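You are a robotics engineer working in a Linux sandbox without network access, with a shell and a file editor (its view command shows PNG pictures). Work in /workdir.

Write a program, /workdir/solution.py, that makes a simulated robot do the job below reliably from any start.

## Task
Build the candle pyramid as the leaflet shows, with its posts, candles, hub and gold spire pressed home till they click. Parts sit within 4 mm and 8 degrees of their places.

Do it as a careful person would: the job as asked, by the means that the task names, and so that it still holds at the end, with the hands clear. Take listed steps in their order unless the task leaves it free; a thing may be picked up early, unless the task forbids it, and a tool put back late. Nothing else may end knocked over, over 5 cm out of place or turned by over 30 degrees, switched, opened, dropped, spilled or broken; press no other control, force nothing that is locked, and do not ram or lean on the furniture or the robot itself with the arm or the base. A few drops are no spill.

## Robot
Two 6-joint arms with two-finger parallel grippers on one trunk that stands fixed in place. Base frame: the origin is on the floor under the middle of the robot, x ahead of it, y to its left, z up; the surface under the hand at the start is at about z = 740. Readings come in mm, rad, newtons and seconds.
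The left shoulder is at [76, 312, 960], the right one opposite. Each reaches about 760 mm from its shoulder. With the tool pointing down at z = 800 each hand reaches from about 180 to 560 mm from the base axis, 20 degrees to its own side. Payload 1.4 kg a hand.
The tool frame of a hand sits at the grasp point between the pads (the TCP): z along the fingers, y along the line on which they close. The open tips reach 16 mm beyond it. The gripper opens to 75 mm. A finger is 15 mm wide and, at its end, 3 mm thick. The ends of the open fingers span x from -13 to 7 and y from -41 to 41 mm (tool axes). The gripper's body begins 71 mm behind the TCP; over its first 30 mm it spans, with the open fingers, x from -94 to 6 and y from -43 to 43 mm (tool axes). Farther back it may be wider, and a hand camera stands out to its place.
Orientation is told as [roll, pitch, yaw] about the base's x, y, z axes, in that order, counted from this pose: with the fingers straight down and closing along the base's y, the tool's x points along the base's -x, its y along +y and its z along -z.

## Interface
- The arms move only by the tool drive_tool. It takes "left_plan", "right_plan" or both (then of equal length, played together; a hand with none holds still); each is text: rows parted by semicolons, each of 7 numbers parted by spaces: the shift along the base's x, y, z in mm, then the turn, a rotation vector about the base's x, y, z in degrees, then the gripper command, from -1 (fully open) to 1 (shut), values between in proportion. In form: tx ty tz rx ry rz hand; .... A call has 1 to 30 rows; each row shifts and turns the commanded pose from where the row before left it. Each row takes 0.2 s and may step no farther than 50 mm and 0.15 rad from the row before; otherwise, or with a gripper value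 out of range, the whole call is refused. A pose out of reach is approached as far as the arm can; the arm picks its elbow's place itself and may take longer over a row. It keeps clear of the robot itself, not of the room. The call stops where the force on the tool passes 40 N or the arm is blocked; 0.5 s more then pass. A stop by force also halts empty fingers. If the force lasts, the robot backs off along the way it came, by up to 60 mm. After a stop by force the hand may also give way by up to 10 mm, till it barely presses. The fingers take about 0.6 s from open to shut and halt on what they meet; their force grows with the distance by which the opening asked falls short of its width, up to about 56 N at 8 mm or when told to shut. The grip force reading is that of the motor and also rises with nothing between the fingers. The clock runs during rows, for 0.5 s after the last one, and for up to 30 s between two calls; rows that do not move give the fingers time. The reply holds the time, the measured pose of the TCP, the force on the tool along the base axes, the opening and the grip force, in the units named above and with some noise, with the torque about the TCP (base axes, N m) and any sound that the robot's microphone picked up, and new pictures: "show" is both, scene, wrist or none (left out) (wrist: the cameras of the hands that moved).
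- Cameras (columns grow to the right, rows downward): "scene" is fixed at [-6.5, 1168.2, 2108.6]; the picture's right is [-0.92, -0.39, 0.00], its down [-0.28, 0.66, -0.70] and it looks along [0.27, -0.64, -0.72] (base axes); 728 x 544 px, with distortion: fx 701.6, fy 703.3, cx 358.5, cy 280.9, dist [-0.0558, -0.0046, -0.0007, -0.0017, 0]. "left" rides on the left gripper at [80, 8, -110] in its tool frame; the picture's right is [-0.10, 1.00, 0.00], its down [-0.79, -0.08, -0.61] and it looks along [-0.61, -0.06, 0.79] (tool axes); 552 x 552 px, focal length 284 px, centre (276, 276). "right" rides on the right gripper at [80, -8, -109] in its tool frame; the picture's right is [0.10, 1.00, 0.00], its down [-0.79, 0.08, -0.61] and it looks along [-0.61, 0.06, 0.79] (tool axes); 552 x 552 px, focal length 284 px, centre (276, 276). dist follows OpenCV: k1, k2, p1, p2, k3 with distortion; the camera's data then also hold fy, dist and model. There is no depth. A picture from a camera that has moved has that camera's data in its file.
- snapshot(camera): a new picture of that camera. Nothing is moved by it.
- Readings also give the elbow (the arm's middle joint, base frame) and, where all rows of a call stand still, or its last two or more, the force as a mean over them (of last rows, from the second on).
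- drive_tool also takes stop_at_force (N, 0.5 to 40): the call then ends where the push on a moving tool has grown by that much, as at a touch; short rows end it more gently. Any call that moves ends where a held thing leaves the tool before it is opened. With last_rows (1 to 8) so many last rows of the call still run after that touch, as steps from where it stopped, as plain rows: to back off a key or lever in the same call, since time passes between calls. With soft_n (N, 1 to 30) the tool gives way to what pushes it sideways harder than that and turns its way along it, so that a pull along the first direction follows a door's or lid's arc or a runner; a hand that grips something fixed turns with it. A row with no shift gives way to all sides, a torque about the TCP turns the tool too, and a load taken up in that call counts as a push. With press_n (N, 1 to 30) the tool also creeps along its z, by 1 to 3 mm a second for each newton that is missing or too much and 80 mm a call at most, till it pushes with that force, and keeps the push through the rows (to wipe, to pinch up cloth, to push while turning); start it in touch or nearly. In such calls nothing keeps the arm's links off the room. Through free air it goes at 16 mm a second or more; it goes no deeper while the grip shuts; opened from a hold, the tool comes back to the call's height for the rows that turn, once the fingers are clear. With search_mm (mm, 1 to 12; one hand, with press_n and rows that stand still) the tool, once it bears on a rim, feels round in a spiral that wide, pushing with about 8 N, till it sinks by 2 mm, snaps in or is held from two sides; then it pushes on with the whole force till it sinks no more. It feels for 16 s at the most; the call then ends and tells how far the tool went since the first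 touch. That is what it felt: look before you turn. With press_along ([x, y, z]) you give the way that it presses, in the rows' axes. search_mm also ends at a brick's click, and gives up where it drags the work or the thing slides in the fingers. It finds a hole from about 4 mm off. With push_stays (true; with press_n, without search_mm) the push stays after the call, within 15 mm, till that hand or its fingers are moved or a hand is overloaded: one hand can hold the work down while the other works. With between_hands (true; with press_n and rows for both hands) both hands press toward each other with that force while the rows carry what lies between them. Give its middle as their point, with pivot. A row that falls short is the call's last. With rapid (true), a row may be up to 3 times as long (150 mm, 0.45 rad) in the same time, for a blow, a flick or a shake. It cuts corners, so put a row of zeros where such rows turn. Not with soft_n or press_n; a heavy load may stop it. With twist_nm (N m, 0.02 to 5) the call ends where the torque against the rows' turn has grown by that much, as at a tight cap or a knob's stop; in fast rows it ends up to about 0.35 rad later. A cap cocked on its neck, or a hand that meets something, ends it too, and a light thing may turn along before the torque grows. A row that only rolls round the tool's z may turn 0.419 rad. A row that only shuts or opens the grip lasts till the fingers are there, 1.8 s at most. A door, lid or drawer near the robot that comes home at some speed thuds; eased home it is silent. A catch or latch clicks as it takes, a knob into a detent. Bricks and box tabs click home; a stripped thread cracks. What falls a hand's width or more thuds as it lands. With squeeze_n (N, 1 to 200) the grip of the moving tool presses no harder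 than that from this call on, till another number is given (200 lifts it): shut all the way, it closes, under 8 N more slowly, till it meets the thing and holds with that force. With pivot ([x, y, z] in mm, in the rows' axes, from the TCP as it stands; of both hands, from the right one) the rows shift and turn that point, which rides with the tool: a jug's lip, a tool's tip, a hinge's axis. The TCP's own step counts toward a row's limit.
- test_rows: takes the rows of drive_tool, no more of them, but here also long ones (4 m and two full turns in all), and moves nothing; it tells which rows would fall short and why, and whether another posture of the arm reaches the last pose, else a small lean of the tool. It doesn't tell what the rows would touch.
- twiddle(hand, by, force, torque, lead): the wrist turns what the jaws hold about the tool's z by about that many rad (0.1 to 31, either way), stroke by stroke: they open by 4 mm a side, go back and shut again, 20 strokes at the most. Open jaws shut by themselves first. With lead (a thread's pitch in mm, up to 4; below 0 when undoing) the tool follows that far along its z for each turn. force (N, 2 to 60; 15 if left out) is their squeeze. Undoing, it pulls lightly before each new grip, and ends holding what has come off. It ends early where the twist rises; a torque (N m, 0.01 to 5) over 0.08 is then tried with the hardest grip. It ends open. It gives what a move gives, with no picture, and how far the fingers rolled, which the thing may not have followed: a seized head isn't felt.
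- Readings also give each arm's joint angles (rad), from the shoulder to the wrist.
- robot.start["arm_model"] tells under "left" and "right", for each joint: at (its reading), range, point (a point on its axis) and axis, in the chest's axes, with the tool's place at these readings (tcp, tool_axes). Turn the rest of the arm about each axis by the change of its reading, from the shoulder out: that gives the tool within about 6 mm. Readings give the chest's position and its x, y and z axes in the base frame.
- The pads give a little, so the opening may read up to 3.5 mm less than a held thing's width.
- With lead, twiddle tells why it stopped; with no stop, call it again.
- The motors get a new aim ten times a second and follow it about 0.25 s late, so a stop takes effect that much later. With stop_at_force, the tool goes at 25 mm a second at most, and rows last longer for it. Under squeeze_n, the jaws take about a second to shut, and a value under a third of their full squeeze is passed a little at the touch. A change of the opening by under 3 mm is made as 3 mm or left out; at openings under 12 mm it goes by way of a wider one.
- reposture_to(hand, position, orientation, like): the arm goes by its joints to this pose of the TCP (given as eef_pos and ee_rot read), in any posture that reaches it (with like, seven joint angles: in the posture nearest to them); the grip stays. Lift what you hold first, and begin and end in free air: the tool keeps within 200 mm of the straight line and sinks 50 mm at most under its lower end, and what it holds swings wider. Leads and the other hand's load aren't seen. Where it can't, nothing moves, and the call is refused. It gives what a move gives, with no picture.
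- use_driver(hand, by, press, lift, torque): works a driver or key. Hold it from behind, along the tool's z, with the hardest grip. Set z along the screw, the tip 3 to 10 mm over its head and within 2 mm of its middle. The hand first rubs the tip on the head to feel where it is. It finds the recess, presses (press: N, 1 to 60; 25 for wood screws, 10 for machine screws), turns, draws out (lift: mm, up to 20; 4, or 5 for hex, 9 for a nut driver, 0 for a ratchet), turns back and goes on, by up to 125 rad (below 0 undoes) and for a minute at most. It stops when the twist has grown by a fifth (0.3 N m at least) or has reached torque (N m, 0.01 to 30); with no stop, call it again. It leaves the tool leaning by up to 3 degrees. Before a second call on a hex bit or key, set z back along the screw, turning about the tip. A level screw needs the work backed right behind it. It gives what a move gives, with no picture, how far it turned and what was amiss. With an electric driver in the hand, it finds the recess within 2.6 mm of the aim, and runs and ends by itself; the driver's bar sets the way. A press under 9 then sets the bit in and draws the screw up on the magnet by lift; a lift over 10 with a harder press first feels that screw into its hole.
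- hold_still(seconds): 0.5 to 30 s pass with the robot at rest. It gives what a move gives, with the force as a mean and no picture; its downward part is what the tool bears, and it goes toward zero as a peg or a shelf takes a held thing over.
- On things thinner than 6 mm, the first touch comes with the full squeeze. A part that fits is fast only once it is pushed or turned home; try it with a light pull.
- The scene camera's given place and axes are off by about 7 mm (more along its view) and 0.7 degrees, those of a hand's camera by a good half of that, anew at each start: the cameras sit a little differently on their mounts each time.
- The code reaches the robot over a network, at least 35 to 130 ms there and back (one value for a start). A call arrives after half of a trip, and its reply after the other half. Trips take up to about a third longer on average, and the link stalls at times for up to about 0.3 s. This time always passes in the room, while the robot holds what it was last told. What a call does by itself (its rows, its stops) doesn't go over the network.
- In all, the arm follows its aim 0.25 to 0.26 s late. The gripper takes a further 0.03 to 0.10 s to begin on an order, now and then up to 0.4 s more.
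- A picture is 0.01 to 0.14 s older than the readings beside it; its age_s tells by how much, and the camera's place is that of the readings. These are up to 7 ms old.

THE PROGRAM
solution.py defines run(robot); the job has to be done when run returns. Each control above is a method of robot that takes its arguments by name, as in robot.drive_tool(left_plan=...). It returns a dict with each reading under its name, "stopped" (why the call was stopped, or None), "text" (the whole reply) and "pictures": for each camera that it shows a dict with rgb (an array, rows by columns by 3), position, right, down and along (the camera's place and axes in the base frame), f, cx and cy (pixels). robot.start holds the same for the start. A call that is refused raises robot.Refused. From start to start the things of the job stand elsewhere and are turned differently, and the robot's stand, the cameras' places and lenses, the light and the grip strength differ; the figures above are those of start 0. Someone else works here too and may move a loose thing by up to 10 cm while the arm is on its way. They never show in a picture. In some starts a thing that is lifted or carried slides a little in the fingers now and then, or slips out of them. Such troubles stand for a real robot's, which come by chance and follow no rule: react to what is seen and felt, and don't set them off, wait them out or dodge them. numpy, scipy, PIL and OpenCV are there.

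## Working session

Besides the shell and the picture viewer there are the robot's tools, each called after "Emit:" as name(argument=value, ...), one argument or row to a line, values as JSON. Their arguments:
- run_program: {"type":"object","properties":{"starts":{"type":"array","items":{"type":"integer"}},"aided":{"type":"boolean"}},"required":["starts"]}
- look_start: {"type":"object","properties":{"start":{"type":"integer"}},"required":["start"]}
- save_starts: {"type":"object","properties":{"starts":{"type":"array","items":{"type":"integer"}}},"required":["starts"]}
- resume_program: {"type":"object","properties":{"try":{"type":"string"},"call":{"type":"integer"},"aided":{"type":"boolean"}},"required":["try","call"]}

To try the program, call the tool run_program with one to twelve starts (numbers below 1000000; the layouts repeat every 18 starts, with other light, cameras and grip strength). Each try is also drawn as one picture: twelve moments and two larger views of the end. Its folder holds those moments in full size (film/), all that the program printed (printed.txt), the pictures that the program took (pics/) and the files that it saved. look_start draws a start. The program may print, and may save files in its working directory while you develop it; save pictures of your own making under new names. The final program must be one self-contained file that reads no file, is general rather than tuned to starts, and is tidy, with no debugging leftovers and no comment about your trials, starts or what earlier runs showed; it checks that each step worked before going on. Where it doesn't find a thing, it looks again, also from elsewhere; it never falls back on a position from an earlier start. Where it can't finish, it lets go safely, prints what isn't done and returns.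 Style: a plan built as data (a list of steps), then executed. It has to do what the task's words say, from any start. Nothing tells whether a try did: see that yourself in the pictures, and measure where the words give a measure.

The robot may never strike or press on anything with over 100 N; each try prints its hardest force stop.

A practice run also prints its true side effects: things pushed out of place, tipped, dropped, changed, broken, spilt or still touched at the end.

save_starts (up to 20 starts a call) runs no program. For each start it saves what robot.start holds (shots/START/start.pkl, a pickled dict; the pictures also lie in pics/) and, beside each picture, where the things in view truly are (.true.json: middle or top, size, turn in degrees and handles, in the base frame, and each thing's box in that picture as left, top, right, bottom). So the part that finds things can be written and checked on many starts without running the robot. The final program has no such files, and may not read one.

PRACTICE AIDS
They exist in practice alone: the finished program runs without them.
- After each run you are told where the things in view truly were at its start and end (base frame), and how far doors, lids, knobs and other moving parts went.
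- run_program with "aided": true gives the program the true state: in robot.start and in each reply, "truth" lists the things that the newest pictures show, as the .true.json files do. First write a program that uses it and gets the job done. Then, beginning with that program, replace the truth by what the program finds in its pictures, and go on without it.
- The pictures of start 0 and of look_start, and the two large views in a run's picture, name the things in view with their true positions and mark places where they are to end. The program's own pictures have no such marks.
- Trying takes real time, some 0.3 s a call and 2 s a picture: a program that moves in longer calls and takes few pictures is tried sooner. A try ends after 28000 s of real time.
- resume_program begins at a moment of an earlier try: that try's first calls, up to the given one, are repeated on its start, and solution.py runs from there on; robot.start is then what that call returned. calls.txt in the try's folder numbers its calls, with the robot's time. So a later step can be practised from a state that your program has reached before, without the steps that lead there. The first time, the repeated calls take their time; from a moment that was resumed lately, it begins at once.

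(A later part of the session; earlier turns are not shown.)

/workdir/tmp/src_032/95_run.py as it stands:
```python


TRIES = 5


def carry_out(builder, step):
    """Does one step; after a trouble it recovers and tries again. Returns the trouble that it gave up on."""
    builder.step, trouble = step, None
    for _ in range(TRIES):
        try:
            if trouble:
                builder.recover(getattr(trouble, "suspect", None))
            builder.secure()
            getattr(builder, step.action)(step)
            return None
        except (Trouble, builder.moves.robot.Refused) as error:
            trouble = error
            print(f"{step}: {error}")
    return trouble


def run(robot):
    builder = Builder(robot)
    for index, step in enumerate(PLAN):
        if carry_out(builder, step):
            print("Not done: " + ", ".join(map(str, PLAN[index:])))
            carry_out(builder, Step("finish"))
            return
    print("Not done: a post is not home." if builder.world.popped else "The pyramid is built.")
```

```bash
cd /workdir && cat src/90_plan.py src/95_run.py src/65_moves.py
```

```text
# ---------------------------------------------------------------- the plan

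class Step:
    """An action of the builder. To fit is to set a part of some kind in a seat on its host."""

    def __init__(self, action, kind=None, host=None, seat=np.eye(4)):
        self.action, self.kind, self.host, self.seat = action, kind, host, seat

    def __str__(self):
        return f"{self.action} the {self.kind.name}" if self.kind else self.action


HUB_SEAT = at(0, 0, SHAFT_TOP, 30 * DEG)
VANE_SEATS = [at(0, 0, HUB_TOP, k * 60 * DEG) @ at(SLOT, 0, 0) @ IN_SLOT for k in (1, 2, 3, 4, 5, 0)]
PLAN = [
    Step("calibrate"),
    Step("survey"),
    Step("fit", TURNTABLE, BASE, at(0, 0, WASHER_TOP, -40 * DEG)),
    Step("fit", TOADSTOOL, TURNTABLE, at(*PEGS[1], DISC_TOP)),
    *(Step("fit", FIR, TURNTABLE, at(*PEGS[k], DISC_TOP)) for k in (0, 2)),
    Step("aim", VANE, TURNTABLE, HUB_SEAT @ VANE_SEATS[0]),
    *(Step("fit", POST, BASE, at(*HOLES[k], BASE_TOP)) for k in (2, 0, 1)),
    *(Step("fit", CANDLE, BASE, at(*CUPS[k], 21.6)) for k in (2, 0, 1)),
    Step("fit", CROWN, BASE, at(0, 0, BASE_TOP + POST_TOP)),
    Step("fit", HUB, TURNTABLE, HUB_SEAT),
    *(Step("fit", VANE, HUB, seat) for seat in VANE_SEATS),
    Step("fit", SPIRE, HUB, at(0, 0, HUB_TOP)),
    Step("replace", VANE_RACK),
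    Step("align", TURNTABLE),
    Step("finish"),
]


TRIES = 8


def carry_out(builder, step):
    """Does one step; after a trouble it recovers and tries again. Returns the trouble that it gave up on."""
    trouble = None
    builder.begin(step)
    for _ in range(TRIES):
        try:
            if trouble:
                builder.recover(getattr(trouble, "suspect", None))
            builder.secure()
            getattr(builder, step.action)(step)
            return None
        except (Trouble, builder.moves.robot.Refused) as error:
            trouble = error
            print(f"{step}: {error}")
    return trouble


def run(robot):
    builder = Builder(robot)
    for index, step in enumerate(PLAN):
        if carry_out(builder, step):
            print("Not done: " + ", ".join(map(str, PLAN[index:])))
            carry_out(builder, Step("finish"))
            return
    print("Not done: a post is not home." if builder.world.popped else "The pyramid is built.")


# ---------------------------------------------------------------- moving

RUN_UP = 0.011
FLEX = 0.2                              # mm per newton
GREATEST_LAG = np.array([120, 0.34])    # shift and turn of the tool behind its command, short of counting as blocked


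def gripper_points(opening):
    """Points on the fingers and on the rest of the gripper, in the tool's frame."""
    fingers = [finger.skin[::3] + (0, side * opening / 2, 0) for side, finger in zip((1, -1), FINGERS)]
    return np.vstack(fingers), np.vstack([PALM.skin, CAMERA.skin])


class Obstacles:
    """The table, the robot's front and the surfaces of some (solid, pose) pairs."""

    def __init__(self, solids):
        self.tree = cKDTree(np.vstack([carry(T, solid.skin) for solid, T in solids] + [np.zeros((1, 3))]))

    def clearance(self, points, enough=25.0):
        x, _, z = points.T
        front = np.maximum(x - 150, np.minimum(z - 842, x - 112))
        return min(self.tree.query(points, distance_upper_bound=enough)[0].min(), z.min() - TABLE, front.min(), enough)


def placed(bodies):
    return [(body.solid, body.pose()) for body in bodies]


class Moves:
    """Drives the arms. Friction leaves each joint short of its command, so commands lead by as much."""

    def __init__(self, robot, world):
        self.robot, self.world = robot, world

    def send(self, arm, commands):
        """Plays a list of joint commands, one row each, or more where a step is too long."""
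        rows, last, grip = [], arm.forward(arm.command)[0], 1 - 2 * arm.opening / OPENING
        for command in commands:
            T = arm.forward(command)[0]
            step = gap_between(last, T)
            count = int(max(np.linalg.norm(step[:3]) / 48, np.linalg.norm(step[3:]) / 0.145)) + 1
            rows += [" ".join(f"{x:.4f}" for x in (*step[:3] / count, *step[3:] / count / DEG, grip))] * count
            last = T
        for first in range(0, len(rows), 30):
            reply = self.robot.drive_tool(**{arm.name + "_plan": ";".join(rows[first:first + 30])})
            self.world.take(reply)
            self.world.listen(reply)
            if reply["stopped"] or "out of reach" in reply["text"]:
                arm.halt()
                raise Trouble(f"the {arm.name} arm stopped short")
        arm.command = commands[-1]

    def glide(self, arm, path, stride=40.0, free=True):
        """Goes through these joint readings. In free air it learns by how much the joints trail."""
        commands, last, run, trail = [arm.command], arm.angles, np.zeros(6), arm.trail(path[-1])
        for goal in path:
            way = goal - last
            moving = abs(way) > 0.0008
            run = np.where(moving & (way * run < 0), 0, run) + way * moving
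            lead = np.choose(run > 0, trail)
            length = np.linalg.norm(gap_between(arm.forward(last)[0], arm.forward(goal)[0])[:3])
            count = int(max(length, 350 * abs(way).max()) / stride) + 1
            for k in range(0 if len(commands) == 1 else 1, count + 1):
                commands.append(np.where(run != 0, last + way * k / count - lead, commands[-1]))
            last = goal
        self.send(arm, commands[1:] + commands[-1:])
        if free and abs(arm.angles - last).max() > 0.08:
            raise Trouble(f"the {arm.name} arm did not get there")
        if free:
            arm.learn(run)

    def line(self, arm, *goals, stride=15.0, free=True):
        """Goes along straight lines through these true poses of the tool."""
        path, T = [], arm.pose()
        for goal in goals:
            step = gap_between(T, goal)
            count = int(max(np.linalg.norm(step[:3]), 150 * np.linalg.norm(step[3:])) / stride) + 1
            path += [arm.angles_for(moved(T, step * (k + 1) / count)) for k in range(count)]
            T = goal
        if arm.slack(np.array(path)).min() < -0.1:
            raise Trouble(f"the {arm.name} arm does not reach")
        self.glide(arm, path, 1.5 * stride, free)

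    def rise(self, arm, height):
        self.line(arm, shifted(arm.pose(), UP * height))

    def retreat(self, arm, height):
        """Goes up, and as much toward the arm's foot as it has to."""
        inward = arm.inward(arm.pose())
        goals = [shifted(arm.pose(), height * way) for way in (UP, UP + 0.5 * inward, 0.6 * UP + inward, 0.5 * UP, 0.1 * UP)]
        slacks = [min(arm.slack(arm.angles_for(goal)), 0.05) for goal in goals]
        self.line(arm, goals[np.argmax(slacks)], free=False)

    def swoop(self, arm, goal, height):
        """Comes straight down to the goal from a height. Joints that hardly share in that get a run-up before."""
        low, middle, high = (arm.angles_for(shifted(goal, UP * level)) for level in (0, height, height + 6))
        idle = abs(low - middle) < 0.005
        low[idle] = middle[idle] = (0.65 * low + 0.35 * middle)[idle]
        start = middle - np.where(low < middle, -1, 1) * np.maximum(abs(high - middle), RUN_UP)
        lift = [arm.angles_for(shifted(arm.pose(), UP * 0.8 * height))] if arm.pose()[2, 3] < goal[2, 3] + 0.6 * height else []
        self.glide(arm, lift + [start, middle, low], 7.0)

    def settle(self, arm, goal, tolerances):
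        """Comes down anew till the tool rests near the goal. Returns how far off it stays, in tolerances."""
        aim = goal
        for attempt in range(4):
            miss = gap_between(goal, arm.pose())[:3]
            if np.linalg.norm(miss / tolerances) < 1 or attempt == 3:
                return np.linalg.norm(miss / tolerances)
            aim = shifted(aim, -np.clip(0.5 * miss, -2, 2) * (attempt > 0))
            self.swoop(arm, aim, 10)

    def bear(self, arm, angles, force, point):
        """The command with which the arm, held at these readings, pushes with a force at a point of the tool."""
        T, jacobian, _ = arm.forward(angles)
        torque = jacobian.T @ np.r_[force, np.cross(T[:3, :3] @ point, force)]
        give, (down, up) = torque / STIFFNESS, arm.trail(angles)
        share = np.clip(0.5 + give / (down - up), 0, 1)
        give /= max(1, *np.linalg.norm((jacobian @ give).reshape(2, 3), axis=1) / GREATEST_LAG)
        return angles + give - share * up - (1 - share) * down

    def ramp(self, arm, *commands):
        """Goes through these commands in small steps, and rests at the last."""
        rows = [arm.command]
        for command in commands:
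            rows += list(np.linspace(rows[-1], command, int(abs(command - rows[-1]).max() / 0.025) + 2)[1:])
        self.send(arm, rows[1:] + rows[-1:])

    def push(self, arm, force, point, slant=0.0):
        """Presses down where the tool is. Something has to bear it."""
        with suppress(Trouble):
            self.ramp(arm, self.bear(arm, arm.angles, force * (slant * arm.inward(arm.pose()) - UP), point))

    def relax(self, arm):
        """Stops pushing. Under load the readings lie deeper than the tool does."""
        angles = arm.angles_for(shifted(arm.pose(), UP * FLEX * np.clip(arm.force[2] - 2, 0, 25)))
        with suppress(Trouble):
            self.ramp(arm, self.bear(arm, angles, np.zeros(3), np.zeros(3)))

    def coax(self, arm, point, depth):
        """Leans straight down, which slides a part down a chamfer, and then aims that much deeper."""
        lean, drop = (arm.angles_for(shifted(arm.pose(), -UP * way)) for way in (1, depth))
        lean = self.bear(arm, lean, -UP * 3.0, point)
        self.ramp(arm, lean, lean, self.bear(arm, drop, -UP * 0.4, point))

    def grip(self, arm, opening):
        arm.opening = min(opening, OPENING)
        self.send(arm, [arm.command])

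    def travel(self, arm, goal):
        """Goes to a pose by the shortest of some arched ways that keeps clear of everything."""
        world, arm.bound_for = self.world, goal
        other = world.arms[OTHER_HAND[arm.name]]
        things = [body for body in world.parts if body is not arm.load] + other.fingers + [other.palm]
        obstacles = Obstacles(placed(things) + [(CAMERA, other.pose())])
        cloud = np.vstack(gripper_points(max(arm.opening, arm.gap)))[::2]
        if arm.load:
            cloud = np.vstack([cloud, carry(arm.load.local, arm.load.solid.skin[::3])])
        ends = (arm.pose(), goal)
        room = [obstacles.clearance(carry(T, cloud)) for T in ends]
        farthest = max(LEAFLET, *(beyond(carry(T, cloud)) for T in ends)) + 5

        def arch(T, height):
            levels = sorted({0, min(height, 70), height})
            return [arm.angles_for(shifted(T, UP * level + arm.inward(T) * 0.7 * max(0, level - 70))) for level in levels]

        def shortfall(path):
            worst = 0.0
            for a, b in zip(path, path[1:]):
                for angles in np.linspace(a, b, int(abs(b - a).max() / 0.04) + 2)[1:]:
                    T = arm.pose_at(angles)
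                    points = carry(T, cloud)
                    need = min(24, *(r - 2 + 0.25 * np.linalg.norm((T - end)[:3, 3]) for r, end in zip(room, ends)))
                    worst = max(worst, need - obstacles.clearance(points), beyond(points) - farthest)
                    if worst > 12:
                        return worst
            return worst

        ups, downs = ([arch(T, height) for height in (0, 35, 70, 120, 180, 240)] for T in ends)
        paths = [np.array(up + down[::-1]) for up in ups for down in downs]
        paths = [path for path in paths if arm.slack(path[1:]).min() > -0.02]
        best = (12, None)
        for path in sorted(paths, key=lambda path: np.linalg.norm(np.diff(path, axis=0), axis=1).sum()):
            best = min(best, (shortfall(path), path), key=lambda pair: pair[0])
            if best[0] <= 0:
                break
        if best[1] is None:
            raise Trouble(f"the {arm.name} arm finds no clear way")
        self.glide(arm, best[1][1:])


LEAFLET = 650.0


def beyond(points):
    """How far the points reach toward the leaflet, which leans back behind the work."""
    return np.max(points[:, 0] - 0.25 * (points[:, 2] - TABLE) - 2 * np.maximum(abs(points[:, 1] + 100) - 300, 0))
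```

```bash
cd /workdir && sed -n 148,262p src/80_build.py; cat tmp/dev.py; tail -3 solution.py
```

```text
        """The cheapest (cost, arm, grip) that takes a part from one pose to another."""
        obstacles, kind, best = self.obstacles(part), part.kind, (np.inf, None, None)
        for arm in self.arms:
            pick, place = Access(arm, kind, start, obstacles, PICK_MARGINS[-1]), Access(arm, kind, goal, obstacles, PLACE_MARGIN)
            cost, grip = best_grip(pick, place, kind.period, min(bound, best[0]))
            best = cheapest([best, (cost, arm, grip)])
        return best

    def place_plan(self, arm, goal):
        """The cost of holding the part, as it lies in the fingers, at the goal, and its best turn there."""
        part, kind = arm.load, arm.load.kind
        spins = np.arange(0, 2 * np.pi - 0.01, kind.period or 5 * DEG)
        choices = np.array([[at(0, 0, 0, spin) @ inverse(part.local) for spin in spins]]), np.zeros(1)
        cost, grip = Access(arm, kind, goal, self.obstacles(part), PLACE_MARGIN, choices).best()
        return cost, grip @ part.local

    def parts_plan(self, parts, goal, bound=np.inf):
        """The cheapest (cost, arm, grip, part) that brings one of the parts to a pose."""
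        best = (np.inf, None, None, None)
        for part in parts:
            best = cheapest([best, (*self.carry_plan(part, part.pose(), goal, min(bound, best[0])), part)])
        return best

    def best_rotor_turn(self, parts, host, seat):
        """The turn of the rotor after which a seat on it is easiest to fill: in line with the arm and the axis.

        A vane's slot lies a little ahead of that line, which leaves reach for turning on to the next one.
        """
        local, axis, best = self.rotor.local, self.rotor.pose()[:2, 3], (AWKWARD + 3, 0.0)
        if parts[0].kind is VANE:
            return wrap(bearing(axis - self.nearer(self.rack.pose()[:2, 3]).foot) + 15 * DEG - heading(host.pose() @ seat))
        for angle in sorted(np.arange(-180, 180, 12) * DEG, key=abs):
            effort = (angle != 0) * 0.5 + abs(angle) / 3
            self.rotor.local = at(0, 0, 0, angle) @ local
            goal = host.pose() @ seat
            cost, arm, _, _ = self.parts_plan(parts, goal, best[0] - effort)
            if arm:
                aslant = bearing(goal[:2, 3] - axis) - bearing(axis - arm.foot)
                best = min(best, (cost + effort + 2 * np.sin(aslant) ** 2, angle))
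        self.rotor.local = local
        return best[1]

    def best_shove(self, vanes):
        """How far to push the rack away so that these vanes are easy to grip, short of touching anything else."""
        family = self.world.family(self.rack)
        others = Obstacles(placed(body for body in self.world.parts if body not in family))
        cloud = np.vstack([carry(T, solid.skin) for solid, T in placed(family)])
        wanted, way = ROOMY - min(vane.pose()[0, 3] for vane in vanes), 0
        while way < wanted and others.tree.query(cloud + self.rack.pose()[:3, 0] * (way + 3))[0].min() > 12:
            way += 3
        return way

    def stops(self, part, rests):
        """These poses of a part, moved to free spots of the table, the handiest first."""
        reach = np.linalg.norm(carry(rests[-1], part.solid.skin)[:, :2], axis=1).max()
        spots = np.mgrid[290:620:40, -460:440:40, TABLE:TABLE + 1].reshape(3, -1).T
        room = self.obstacles(part).tree.query(spots + UP * 10)[0] - reach
        costs = np.hypot(spots[:, 0] - 350, spots[:, 1] / 2) / 100 + lack(room, 70, 25)
        return [shifted(T, spots[index]) for index in np.argsort(costs) if room[index] > 15 for T in rests]

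    # ------------------------------------------------------------ handling

    def shake(self, host):
        """After a touch, the host may have slid a little and the rotor may have turned."""
        self.world.loosen(host.chain()[-1], spread(0.4, 0, 0, 0.25))
        if self.rotor in host.chain():
            self.world.loosen(self.rotor, spread(0.15, 0.25, 0, 3))
            self.sight.spun = self.rotor

    def sighted(self, arm, part, grip, planned):
        """The tool's pose for a grip on a part, after a look. It has to be near the planned one."""
        self.sight.look(arm, part)
        goal = part.pose() @ grip
        if np.linalg.norm(gap_between(planned, goal) * (1, 1, 1, 60, 60, 60)) > 16:
            raise Trouble(f"the {part.kind.name} has been moved")
        return goal

    def reach(self, arm, part, grip, opening):
        """Brings the open fingers down on both sides of a part."""
        moves, kind = self.moves, part.kind
        self.use(arm)
        arm.opening = min(opening, OPENING)
        planned = part.pose() @ grip
        moves.travel(arm, shifted(planned, UP * hover_height(kind, part.pose(), planned)))
        goal = self.sighted(arm, part, grip, planned)
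        moves.line(arm, shifted(goal, UP * 40), shifted(goal, UP * 14))
        goal = self.sighted(arm, part, grip, goal)
        moves.settle(arm, shifted(goal, UP * 14), (2.8, 2.8, 8))
        moves.line(arm, goal)
        if moves.settle(arm, goal, 2.0) > 2:
            raise Trouble(f"the fingers do not get round the {kind.name}", part)

    def take(self, arm, part, grip):
        """Closes the fingers on a part."""
        obstacles, tool = self.obstacles(part), part.pose() @ grip

        def room(margin):
            fingers, _ = gripper_points(part.kind.width + 2 * margin)
            return min(margin, obstacles.clearance(carry(tool, fingers)) + 2)

        self.reach(arm, part, grip, part.kind.width + 2 * max(PICK_MARGINS, key=room))
        self.moves.grip(arm, 0.0)
        if not -7 < arm.gap - part.kind.width < 6:
            raise Trouble(f"the fingers missed the {part.kind.name}", part)

    def hold(self, arm, part, grip):
        self.take(arm, part, grip)
        self.world.hand_over(part, arm, np.array([0.4, 1.0, 0.4, 0.015, 0.015, 0.015]))
        arm.load, self.world.clicked = part, False

    def pick(self, arm, part, grip):
        """Lifts a part. If the arm sags, a vane has jammed in its slot and taken the rack along."""
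        parent, height = part.parent, part.kind.rims[0] + 22
        self.hold(arm, part, grip)
        low = arm.pose()


# ======== development harness
import pickle, time, os, glob, functools, traceback, sys
np.set_printoptions(linewidth=220, suppress=True, precision=2)
LOG = open('out.txt', 'w'); T0 = time.time(); ST = {'calls': 0, 'time': 0, 'depth': 0, 'pic': 0, 'truth': []}
def note(*a): print('%3d %4d %4d' % (ST['calls'], ST['time'], time.time() - T0), ' ' * ST['depth'], *a, file=LOG, flush=True)
def brief(x):
    if isinstance(x, Arm): return x.name
    if isinstance(x, Body): return x.kind.name if x.kind else '?'
    if isinstance(x, Kind): return x.name
    if isinstance(x, Step): return str(x)
    if isinstance(x, np.ndarray) and x.shape == (4, 4):
        z = x[:3, 2]; return '<%.1f %.1f %.1f p%d h%d>' % (*x[:3, 3], np.degrees(np.arccos(min(1, abs(z[2])))), np.degrees(np.arctan2(x[0, 1] * -1, x[1, 1])))
    if isinstance(x, (float, np.floating)): return '%.2f' % x
    if isinstance(x, (int, str, bool, np.bool_)) or x is None: return str(x)
    if isinstance(x, tuple) and len(x) < 7: return '(' + ' '.join(map(brief, x)) + ')'
    return ''
def trace(cls, name, after=None):
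    f = getattr(cls, name)
    @functools.wraps(f)
    def g(self, *a, **k):
        if after is None: note(name, *map(brief, a))
        ST['depth'] += 1
        try: r = f(self, *a, **k)
        finally: ST['depth'] -= 1
        if after: note(name, *after(self, r, *a, **k))
        return r
    setattr(cls, name, g)
class Spy:
    def __init__(s, robot): s.robot, s.start, s.Refused = robot, robot.start, robot.Refused
    def __getattr__(s, n):
        def call(**k):
            if ST['calls'] > MAX_CALLS: raise Abort
            r = getattr(s.robot, n)(**k); ST['calls'] += 1; ST['time'] = r.get('time', ST['time'])
            if 'left_eef_pos' in r: ST['last'] = (r['time'], r['left_eef_pos'], r['right_eef_pos'])
            extra = [l for l in r['text'].split('\n') if l and not l.startswith(('time', 'left_', 'right_', 'chest', 'picture')) and 'joints allow' not in l and not l.startswith('stops so far')]
            if extra and n != 'snapshot': note('!!', ' / '.join(extra)[:400])
            if 'truth' in r and r.get('pictures'): ST['truth'] = r['truth']
            return r
        return call
def tip(arm):
    b = arm.load
    return carry(b.pose(), (0, 0, b.solid.skin[:, 2].min())) if b else arm.pose()[:3, 3]
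def off(self, arm):
    if not arm.load or 'seat' not in ST or ST['seat'].part is not arm.load: return ''
    return 'OFF %s tilt %.1f' % (ST['seat'].offset(), np.degrees(np.arccos(min(1, arm.load.pose()[2, 2]))))
TRUE = {'pyramid base': (BASE, 32), 'turntable': (TURNTABLE, 81), 'little fir': (FIR, 27), 'little toadstool': (TOADSTOOL, 20.5), 'turned post': (POST, 63.5), 'red candle': (CANDLE, 35), 'fan hub': (HUB, 16)}
_look = Sight.look
def look(self, arm, *needed, f=_look):
    pic = self.picture; keep = []
    self.picture = lambda a: keep.append(pic(a)) or keep[-1]
    try: return f(self, arm, *needed)
    finally:
        del self.picture
        v = keep[0]; self.world.arrange(v); im = cv2.resize(v.rgb.astype('u1')[:, :, ::-1], None, fx=2, fy=2, interpolation=cv2.INTER_CUBIC)
        for b in self.world.parts + arm.fingers:
            for p in v.outline(b.solid, b.pose())[1]: cv2.circle(im, tuple(int(x) for x in ((p + .5) * 2 - .5) * 16), 12, (255, 0, 255), -1, cv2.LINE_AA, 4)
        cv2.imwrite('v%04d.jpg' % ST['calls'], im[::-1, ::-1][330:])
        pickle.dump((v.rgb.astype('u1'), arm.name, v.pose, arm.pose(), arm.gap, [(b.kind.name, b.pose(), self.quality.get(b), b is arm.load) for b in self.world.parts], ST['truth']), open('p%04d.pkl' % ST['calls'], 'wb'))
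        q = self.quality; show = list(needed) + [b for b in q if b not in needed and b.kind and (b.kind is BASE or q[b][0] < SURE and q[b][1] > 30)]
        arm = arm if f is _look else self.world.arms[OTHER_HAND[arm.name]]
        note('look' if f is _look else 'WATCH', arm.name, ' '.join('%s %.2f/%d' % (b.kind.name[:6], *q.get(b, (0, 0))) for b in show), off(self, arm), 'hand %s' % arm.load.local[:3, 3] if arm.load else '')
Sight.look = look; _watch = Sight.watch; Sight.watch = lambda s, a, p: look(s, a, p, f=_watch)
for n in ('reach', 'stroke', 'put_aside', 'aim', 'pick', 'let_go', 'turn_rotor', 'fit', 'align', 'search', 'relay', 'set_down', 'recover', 'survey', 'press_on', 'press_down', 'stand_by', 'shove'):
    if hasattr(Builder, n): trace(Builder, n)
for n in ('enter', 'sink', 'bottom_out'): trace(Seating, n)
_sinit = Seating.__init__
def sinit(self, *a): _sinit(self, *a); ST['seat'] = self; note('seating')
Seating.__init__ = sinit
_tinit = Trouble.__init__
class Abort(Exception): pass
def tinit(self, *a):
    note('TROUBLE', a[0]); _tinit(self, *a); ST['troubles'] = ST.get('troubles', 0) + 1
    if ST['troubles'] > MAX_TROUBLES: raise Abort
MAX_TROUBLES = 99; MAX_CALLS = 1000
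Trouble.__init__ = tinit
trace(Builder, 'misfit', lambda s, r, *a: ('%.2f aside %.2f high %.1f deg, clicks %d popped %d' % (r[0], r[1], r[2] / DEG, s.world.clicked, s.world.popped),))
trace(Builder, 'stroke_plan', lambda s, r, *a: (brief(r),))

trace(Moves, 'coax', lambda s, r, arm, *a: ('F', arm.force, off(s, arm)))
trace(Sight, 'confirm', lambda s, r, v, b, h, g, *a: (b.kind.name, brief(h), len(g), r, brief(b.pose()) if r else '', s.quality.get(b) if r else ''))
trace(Sight, 'mend', lambda s, r, v, b: (b.kind.name, s.quality.get(b), brief(b.pose())))
trace(Moves, 'travel', lambda s, r, arm, T: (arm.name, brief(T), gap_between(T, arm.pose())[:3], 'q3 %.2f' % arm.angles[2]))
trace(Moves, 'line', lambda s, r, arm, *T, **k: (brief(T[-1]), 'err', gap_between(T[-1], arm.pose())[:3], 'F', arm.force, off(s, arm)))
trace(Moves, 'push', lambda s, r, arm, f, *a: (f, 'F', arm.force, 'gap', arm.gap, off(s, arm)))
trace(Moves, 'relax', lambda s, r, arm: ('F', arm.force, off(s, arm)))
trace(Moves, 'grip', lambda s, r, arm, o: (brief(o), 'gap', arm.gap, 'F', arm.force))
DROPS = []; FORCE_DROPS = False
_send = Moves.send
def send(self, arm, commands):
    if arm.load and arm.load.kind.name in DROPS and 'seat' in ST and ST['seat'].part is arm.load and len(commands) > 5:
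        DROPS.remove(arm.load.kind.name); f = ST['rng'].uniform(.25, 1); note('FORCED DROP', arm.load.kind.name, '%.2f' % f)
        _send(self, arm, commands[:int(f * len(commands)) + 1]); note('dropped at', brief(arm.load.pose())); self.grip(arm, arm.gap + 10); self.grip(arm, 0.0); raise Trouble('forced drop')
    return _send(self, arm, commands)
Moves.send = send
class Pack(pickle.Pickler):
    def persistent_id(s, o):
        if isinstance(o, (Kind, Solid, Step)): return next(i for i, x in enumerate(shared()) if x is o)
        if isinstance(o, Spy): return 'robot'
        if isinstance(o, type) and o.__name__ in CLASSES: return o.__name__
class Unpack(pickle.Unpickler):
    def persistent_load(s, i): return s.robot if i == 'robot' else globals()[i] if isinstance(i, str) else shared()[i]
CLASSES = 'Builder World Arm Body Sight Moves'.split()
def shared():
    kinds = [BASE, POST_RACK, VANE_RACK, TURNTABLE, FIR, TOADSTOOL, POST, CANDLE, CROWN, HUB, VANE, SPIRE]
    return kinds + [k.solid for k in kinds] + FINGERS + [PALM] + PLAN
def key(last): return '%.1f_%s' % (last[0], '_'.join('%.0f' % x for x in (*last[1], *last[2])))
def checkpoint(b, index):
    a = b.active; b.moves.send(a, [a.command])
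    with open('ck_%s.pkl' % key(ST['last']), 'wb') as f: Pack(f).dump((b, index, ST['calls']))
    note('CHECKPOINT before step', index, 'call', ST['calls'], 'real %d s' % (time.time() - T0))
def begin(robot):
    robot = Spy(robot); st = robot.start
    if st.get('time', 0) > 1:
        now = np.r_[st['time'], st['left_eef_pos'], st['right_eef_pos']]
        far = lambda f: np.abs(np.float64(os.path.basename(f)[3:-4].split('_')) - now).max()
        f = min(sorted(glob.glob('/workdir/runs/*/ck_*.pkl'), reverse=True), key=far); note('resume', f, now); assert far(f) < 4, now
        u = Unpack(open(f, 'rb')); u.robot = robot; b, index, ST['calls'] = u.load(); w = b.world
        w.clicked = False
        return b, index
    return Builder(robot), -1
def run(robot):
    b, first = begin(robot); first = max(first, 0)
    ST['rng'] = np.random.default_rng(int(abs(robot.start['right_eef_pos'][0] * 1000 + robot.start['left_eef_pos'][1] * 10)))
    if FORCE_DROPS: DROPS.append(str(ST['rng'].choice(['fir', 'fir', 'fir', 'toadstool', 'candle'])))
    try:
        for i in range(first, min(len(PLAN), first + STEPS)):
            note('=== STEP', i, PLAN[i])
            if carry_out(b, PLAN[i]): 
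                note('GAVE UP'); print('GAVE UP at', i)
                if not (FORCE_DROPS and PLAN[i].kind in (FIR, TOADSTOOL, CANDLE) and not b.active.load): break
                x = b.spare(PLAN[i].kind)[0]; x.seat = PLAN[i]; x.found = True
            checkpoint(b, i + 1)
    except Exception:
        note(traceback.format_exc()); print(traceback.format_exc()[-300:])
        note(traceback.format_exc()); print(traceback.format_exc()[-300:])
STEPS = 99
MAX_TROUBLES=24; MAX_CALLS=1200; FORCE_DROPS=False
```

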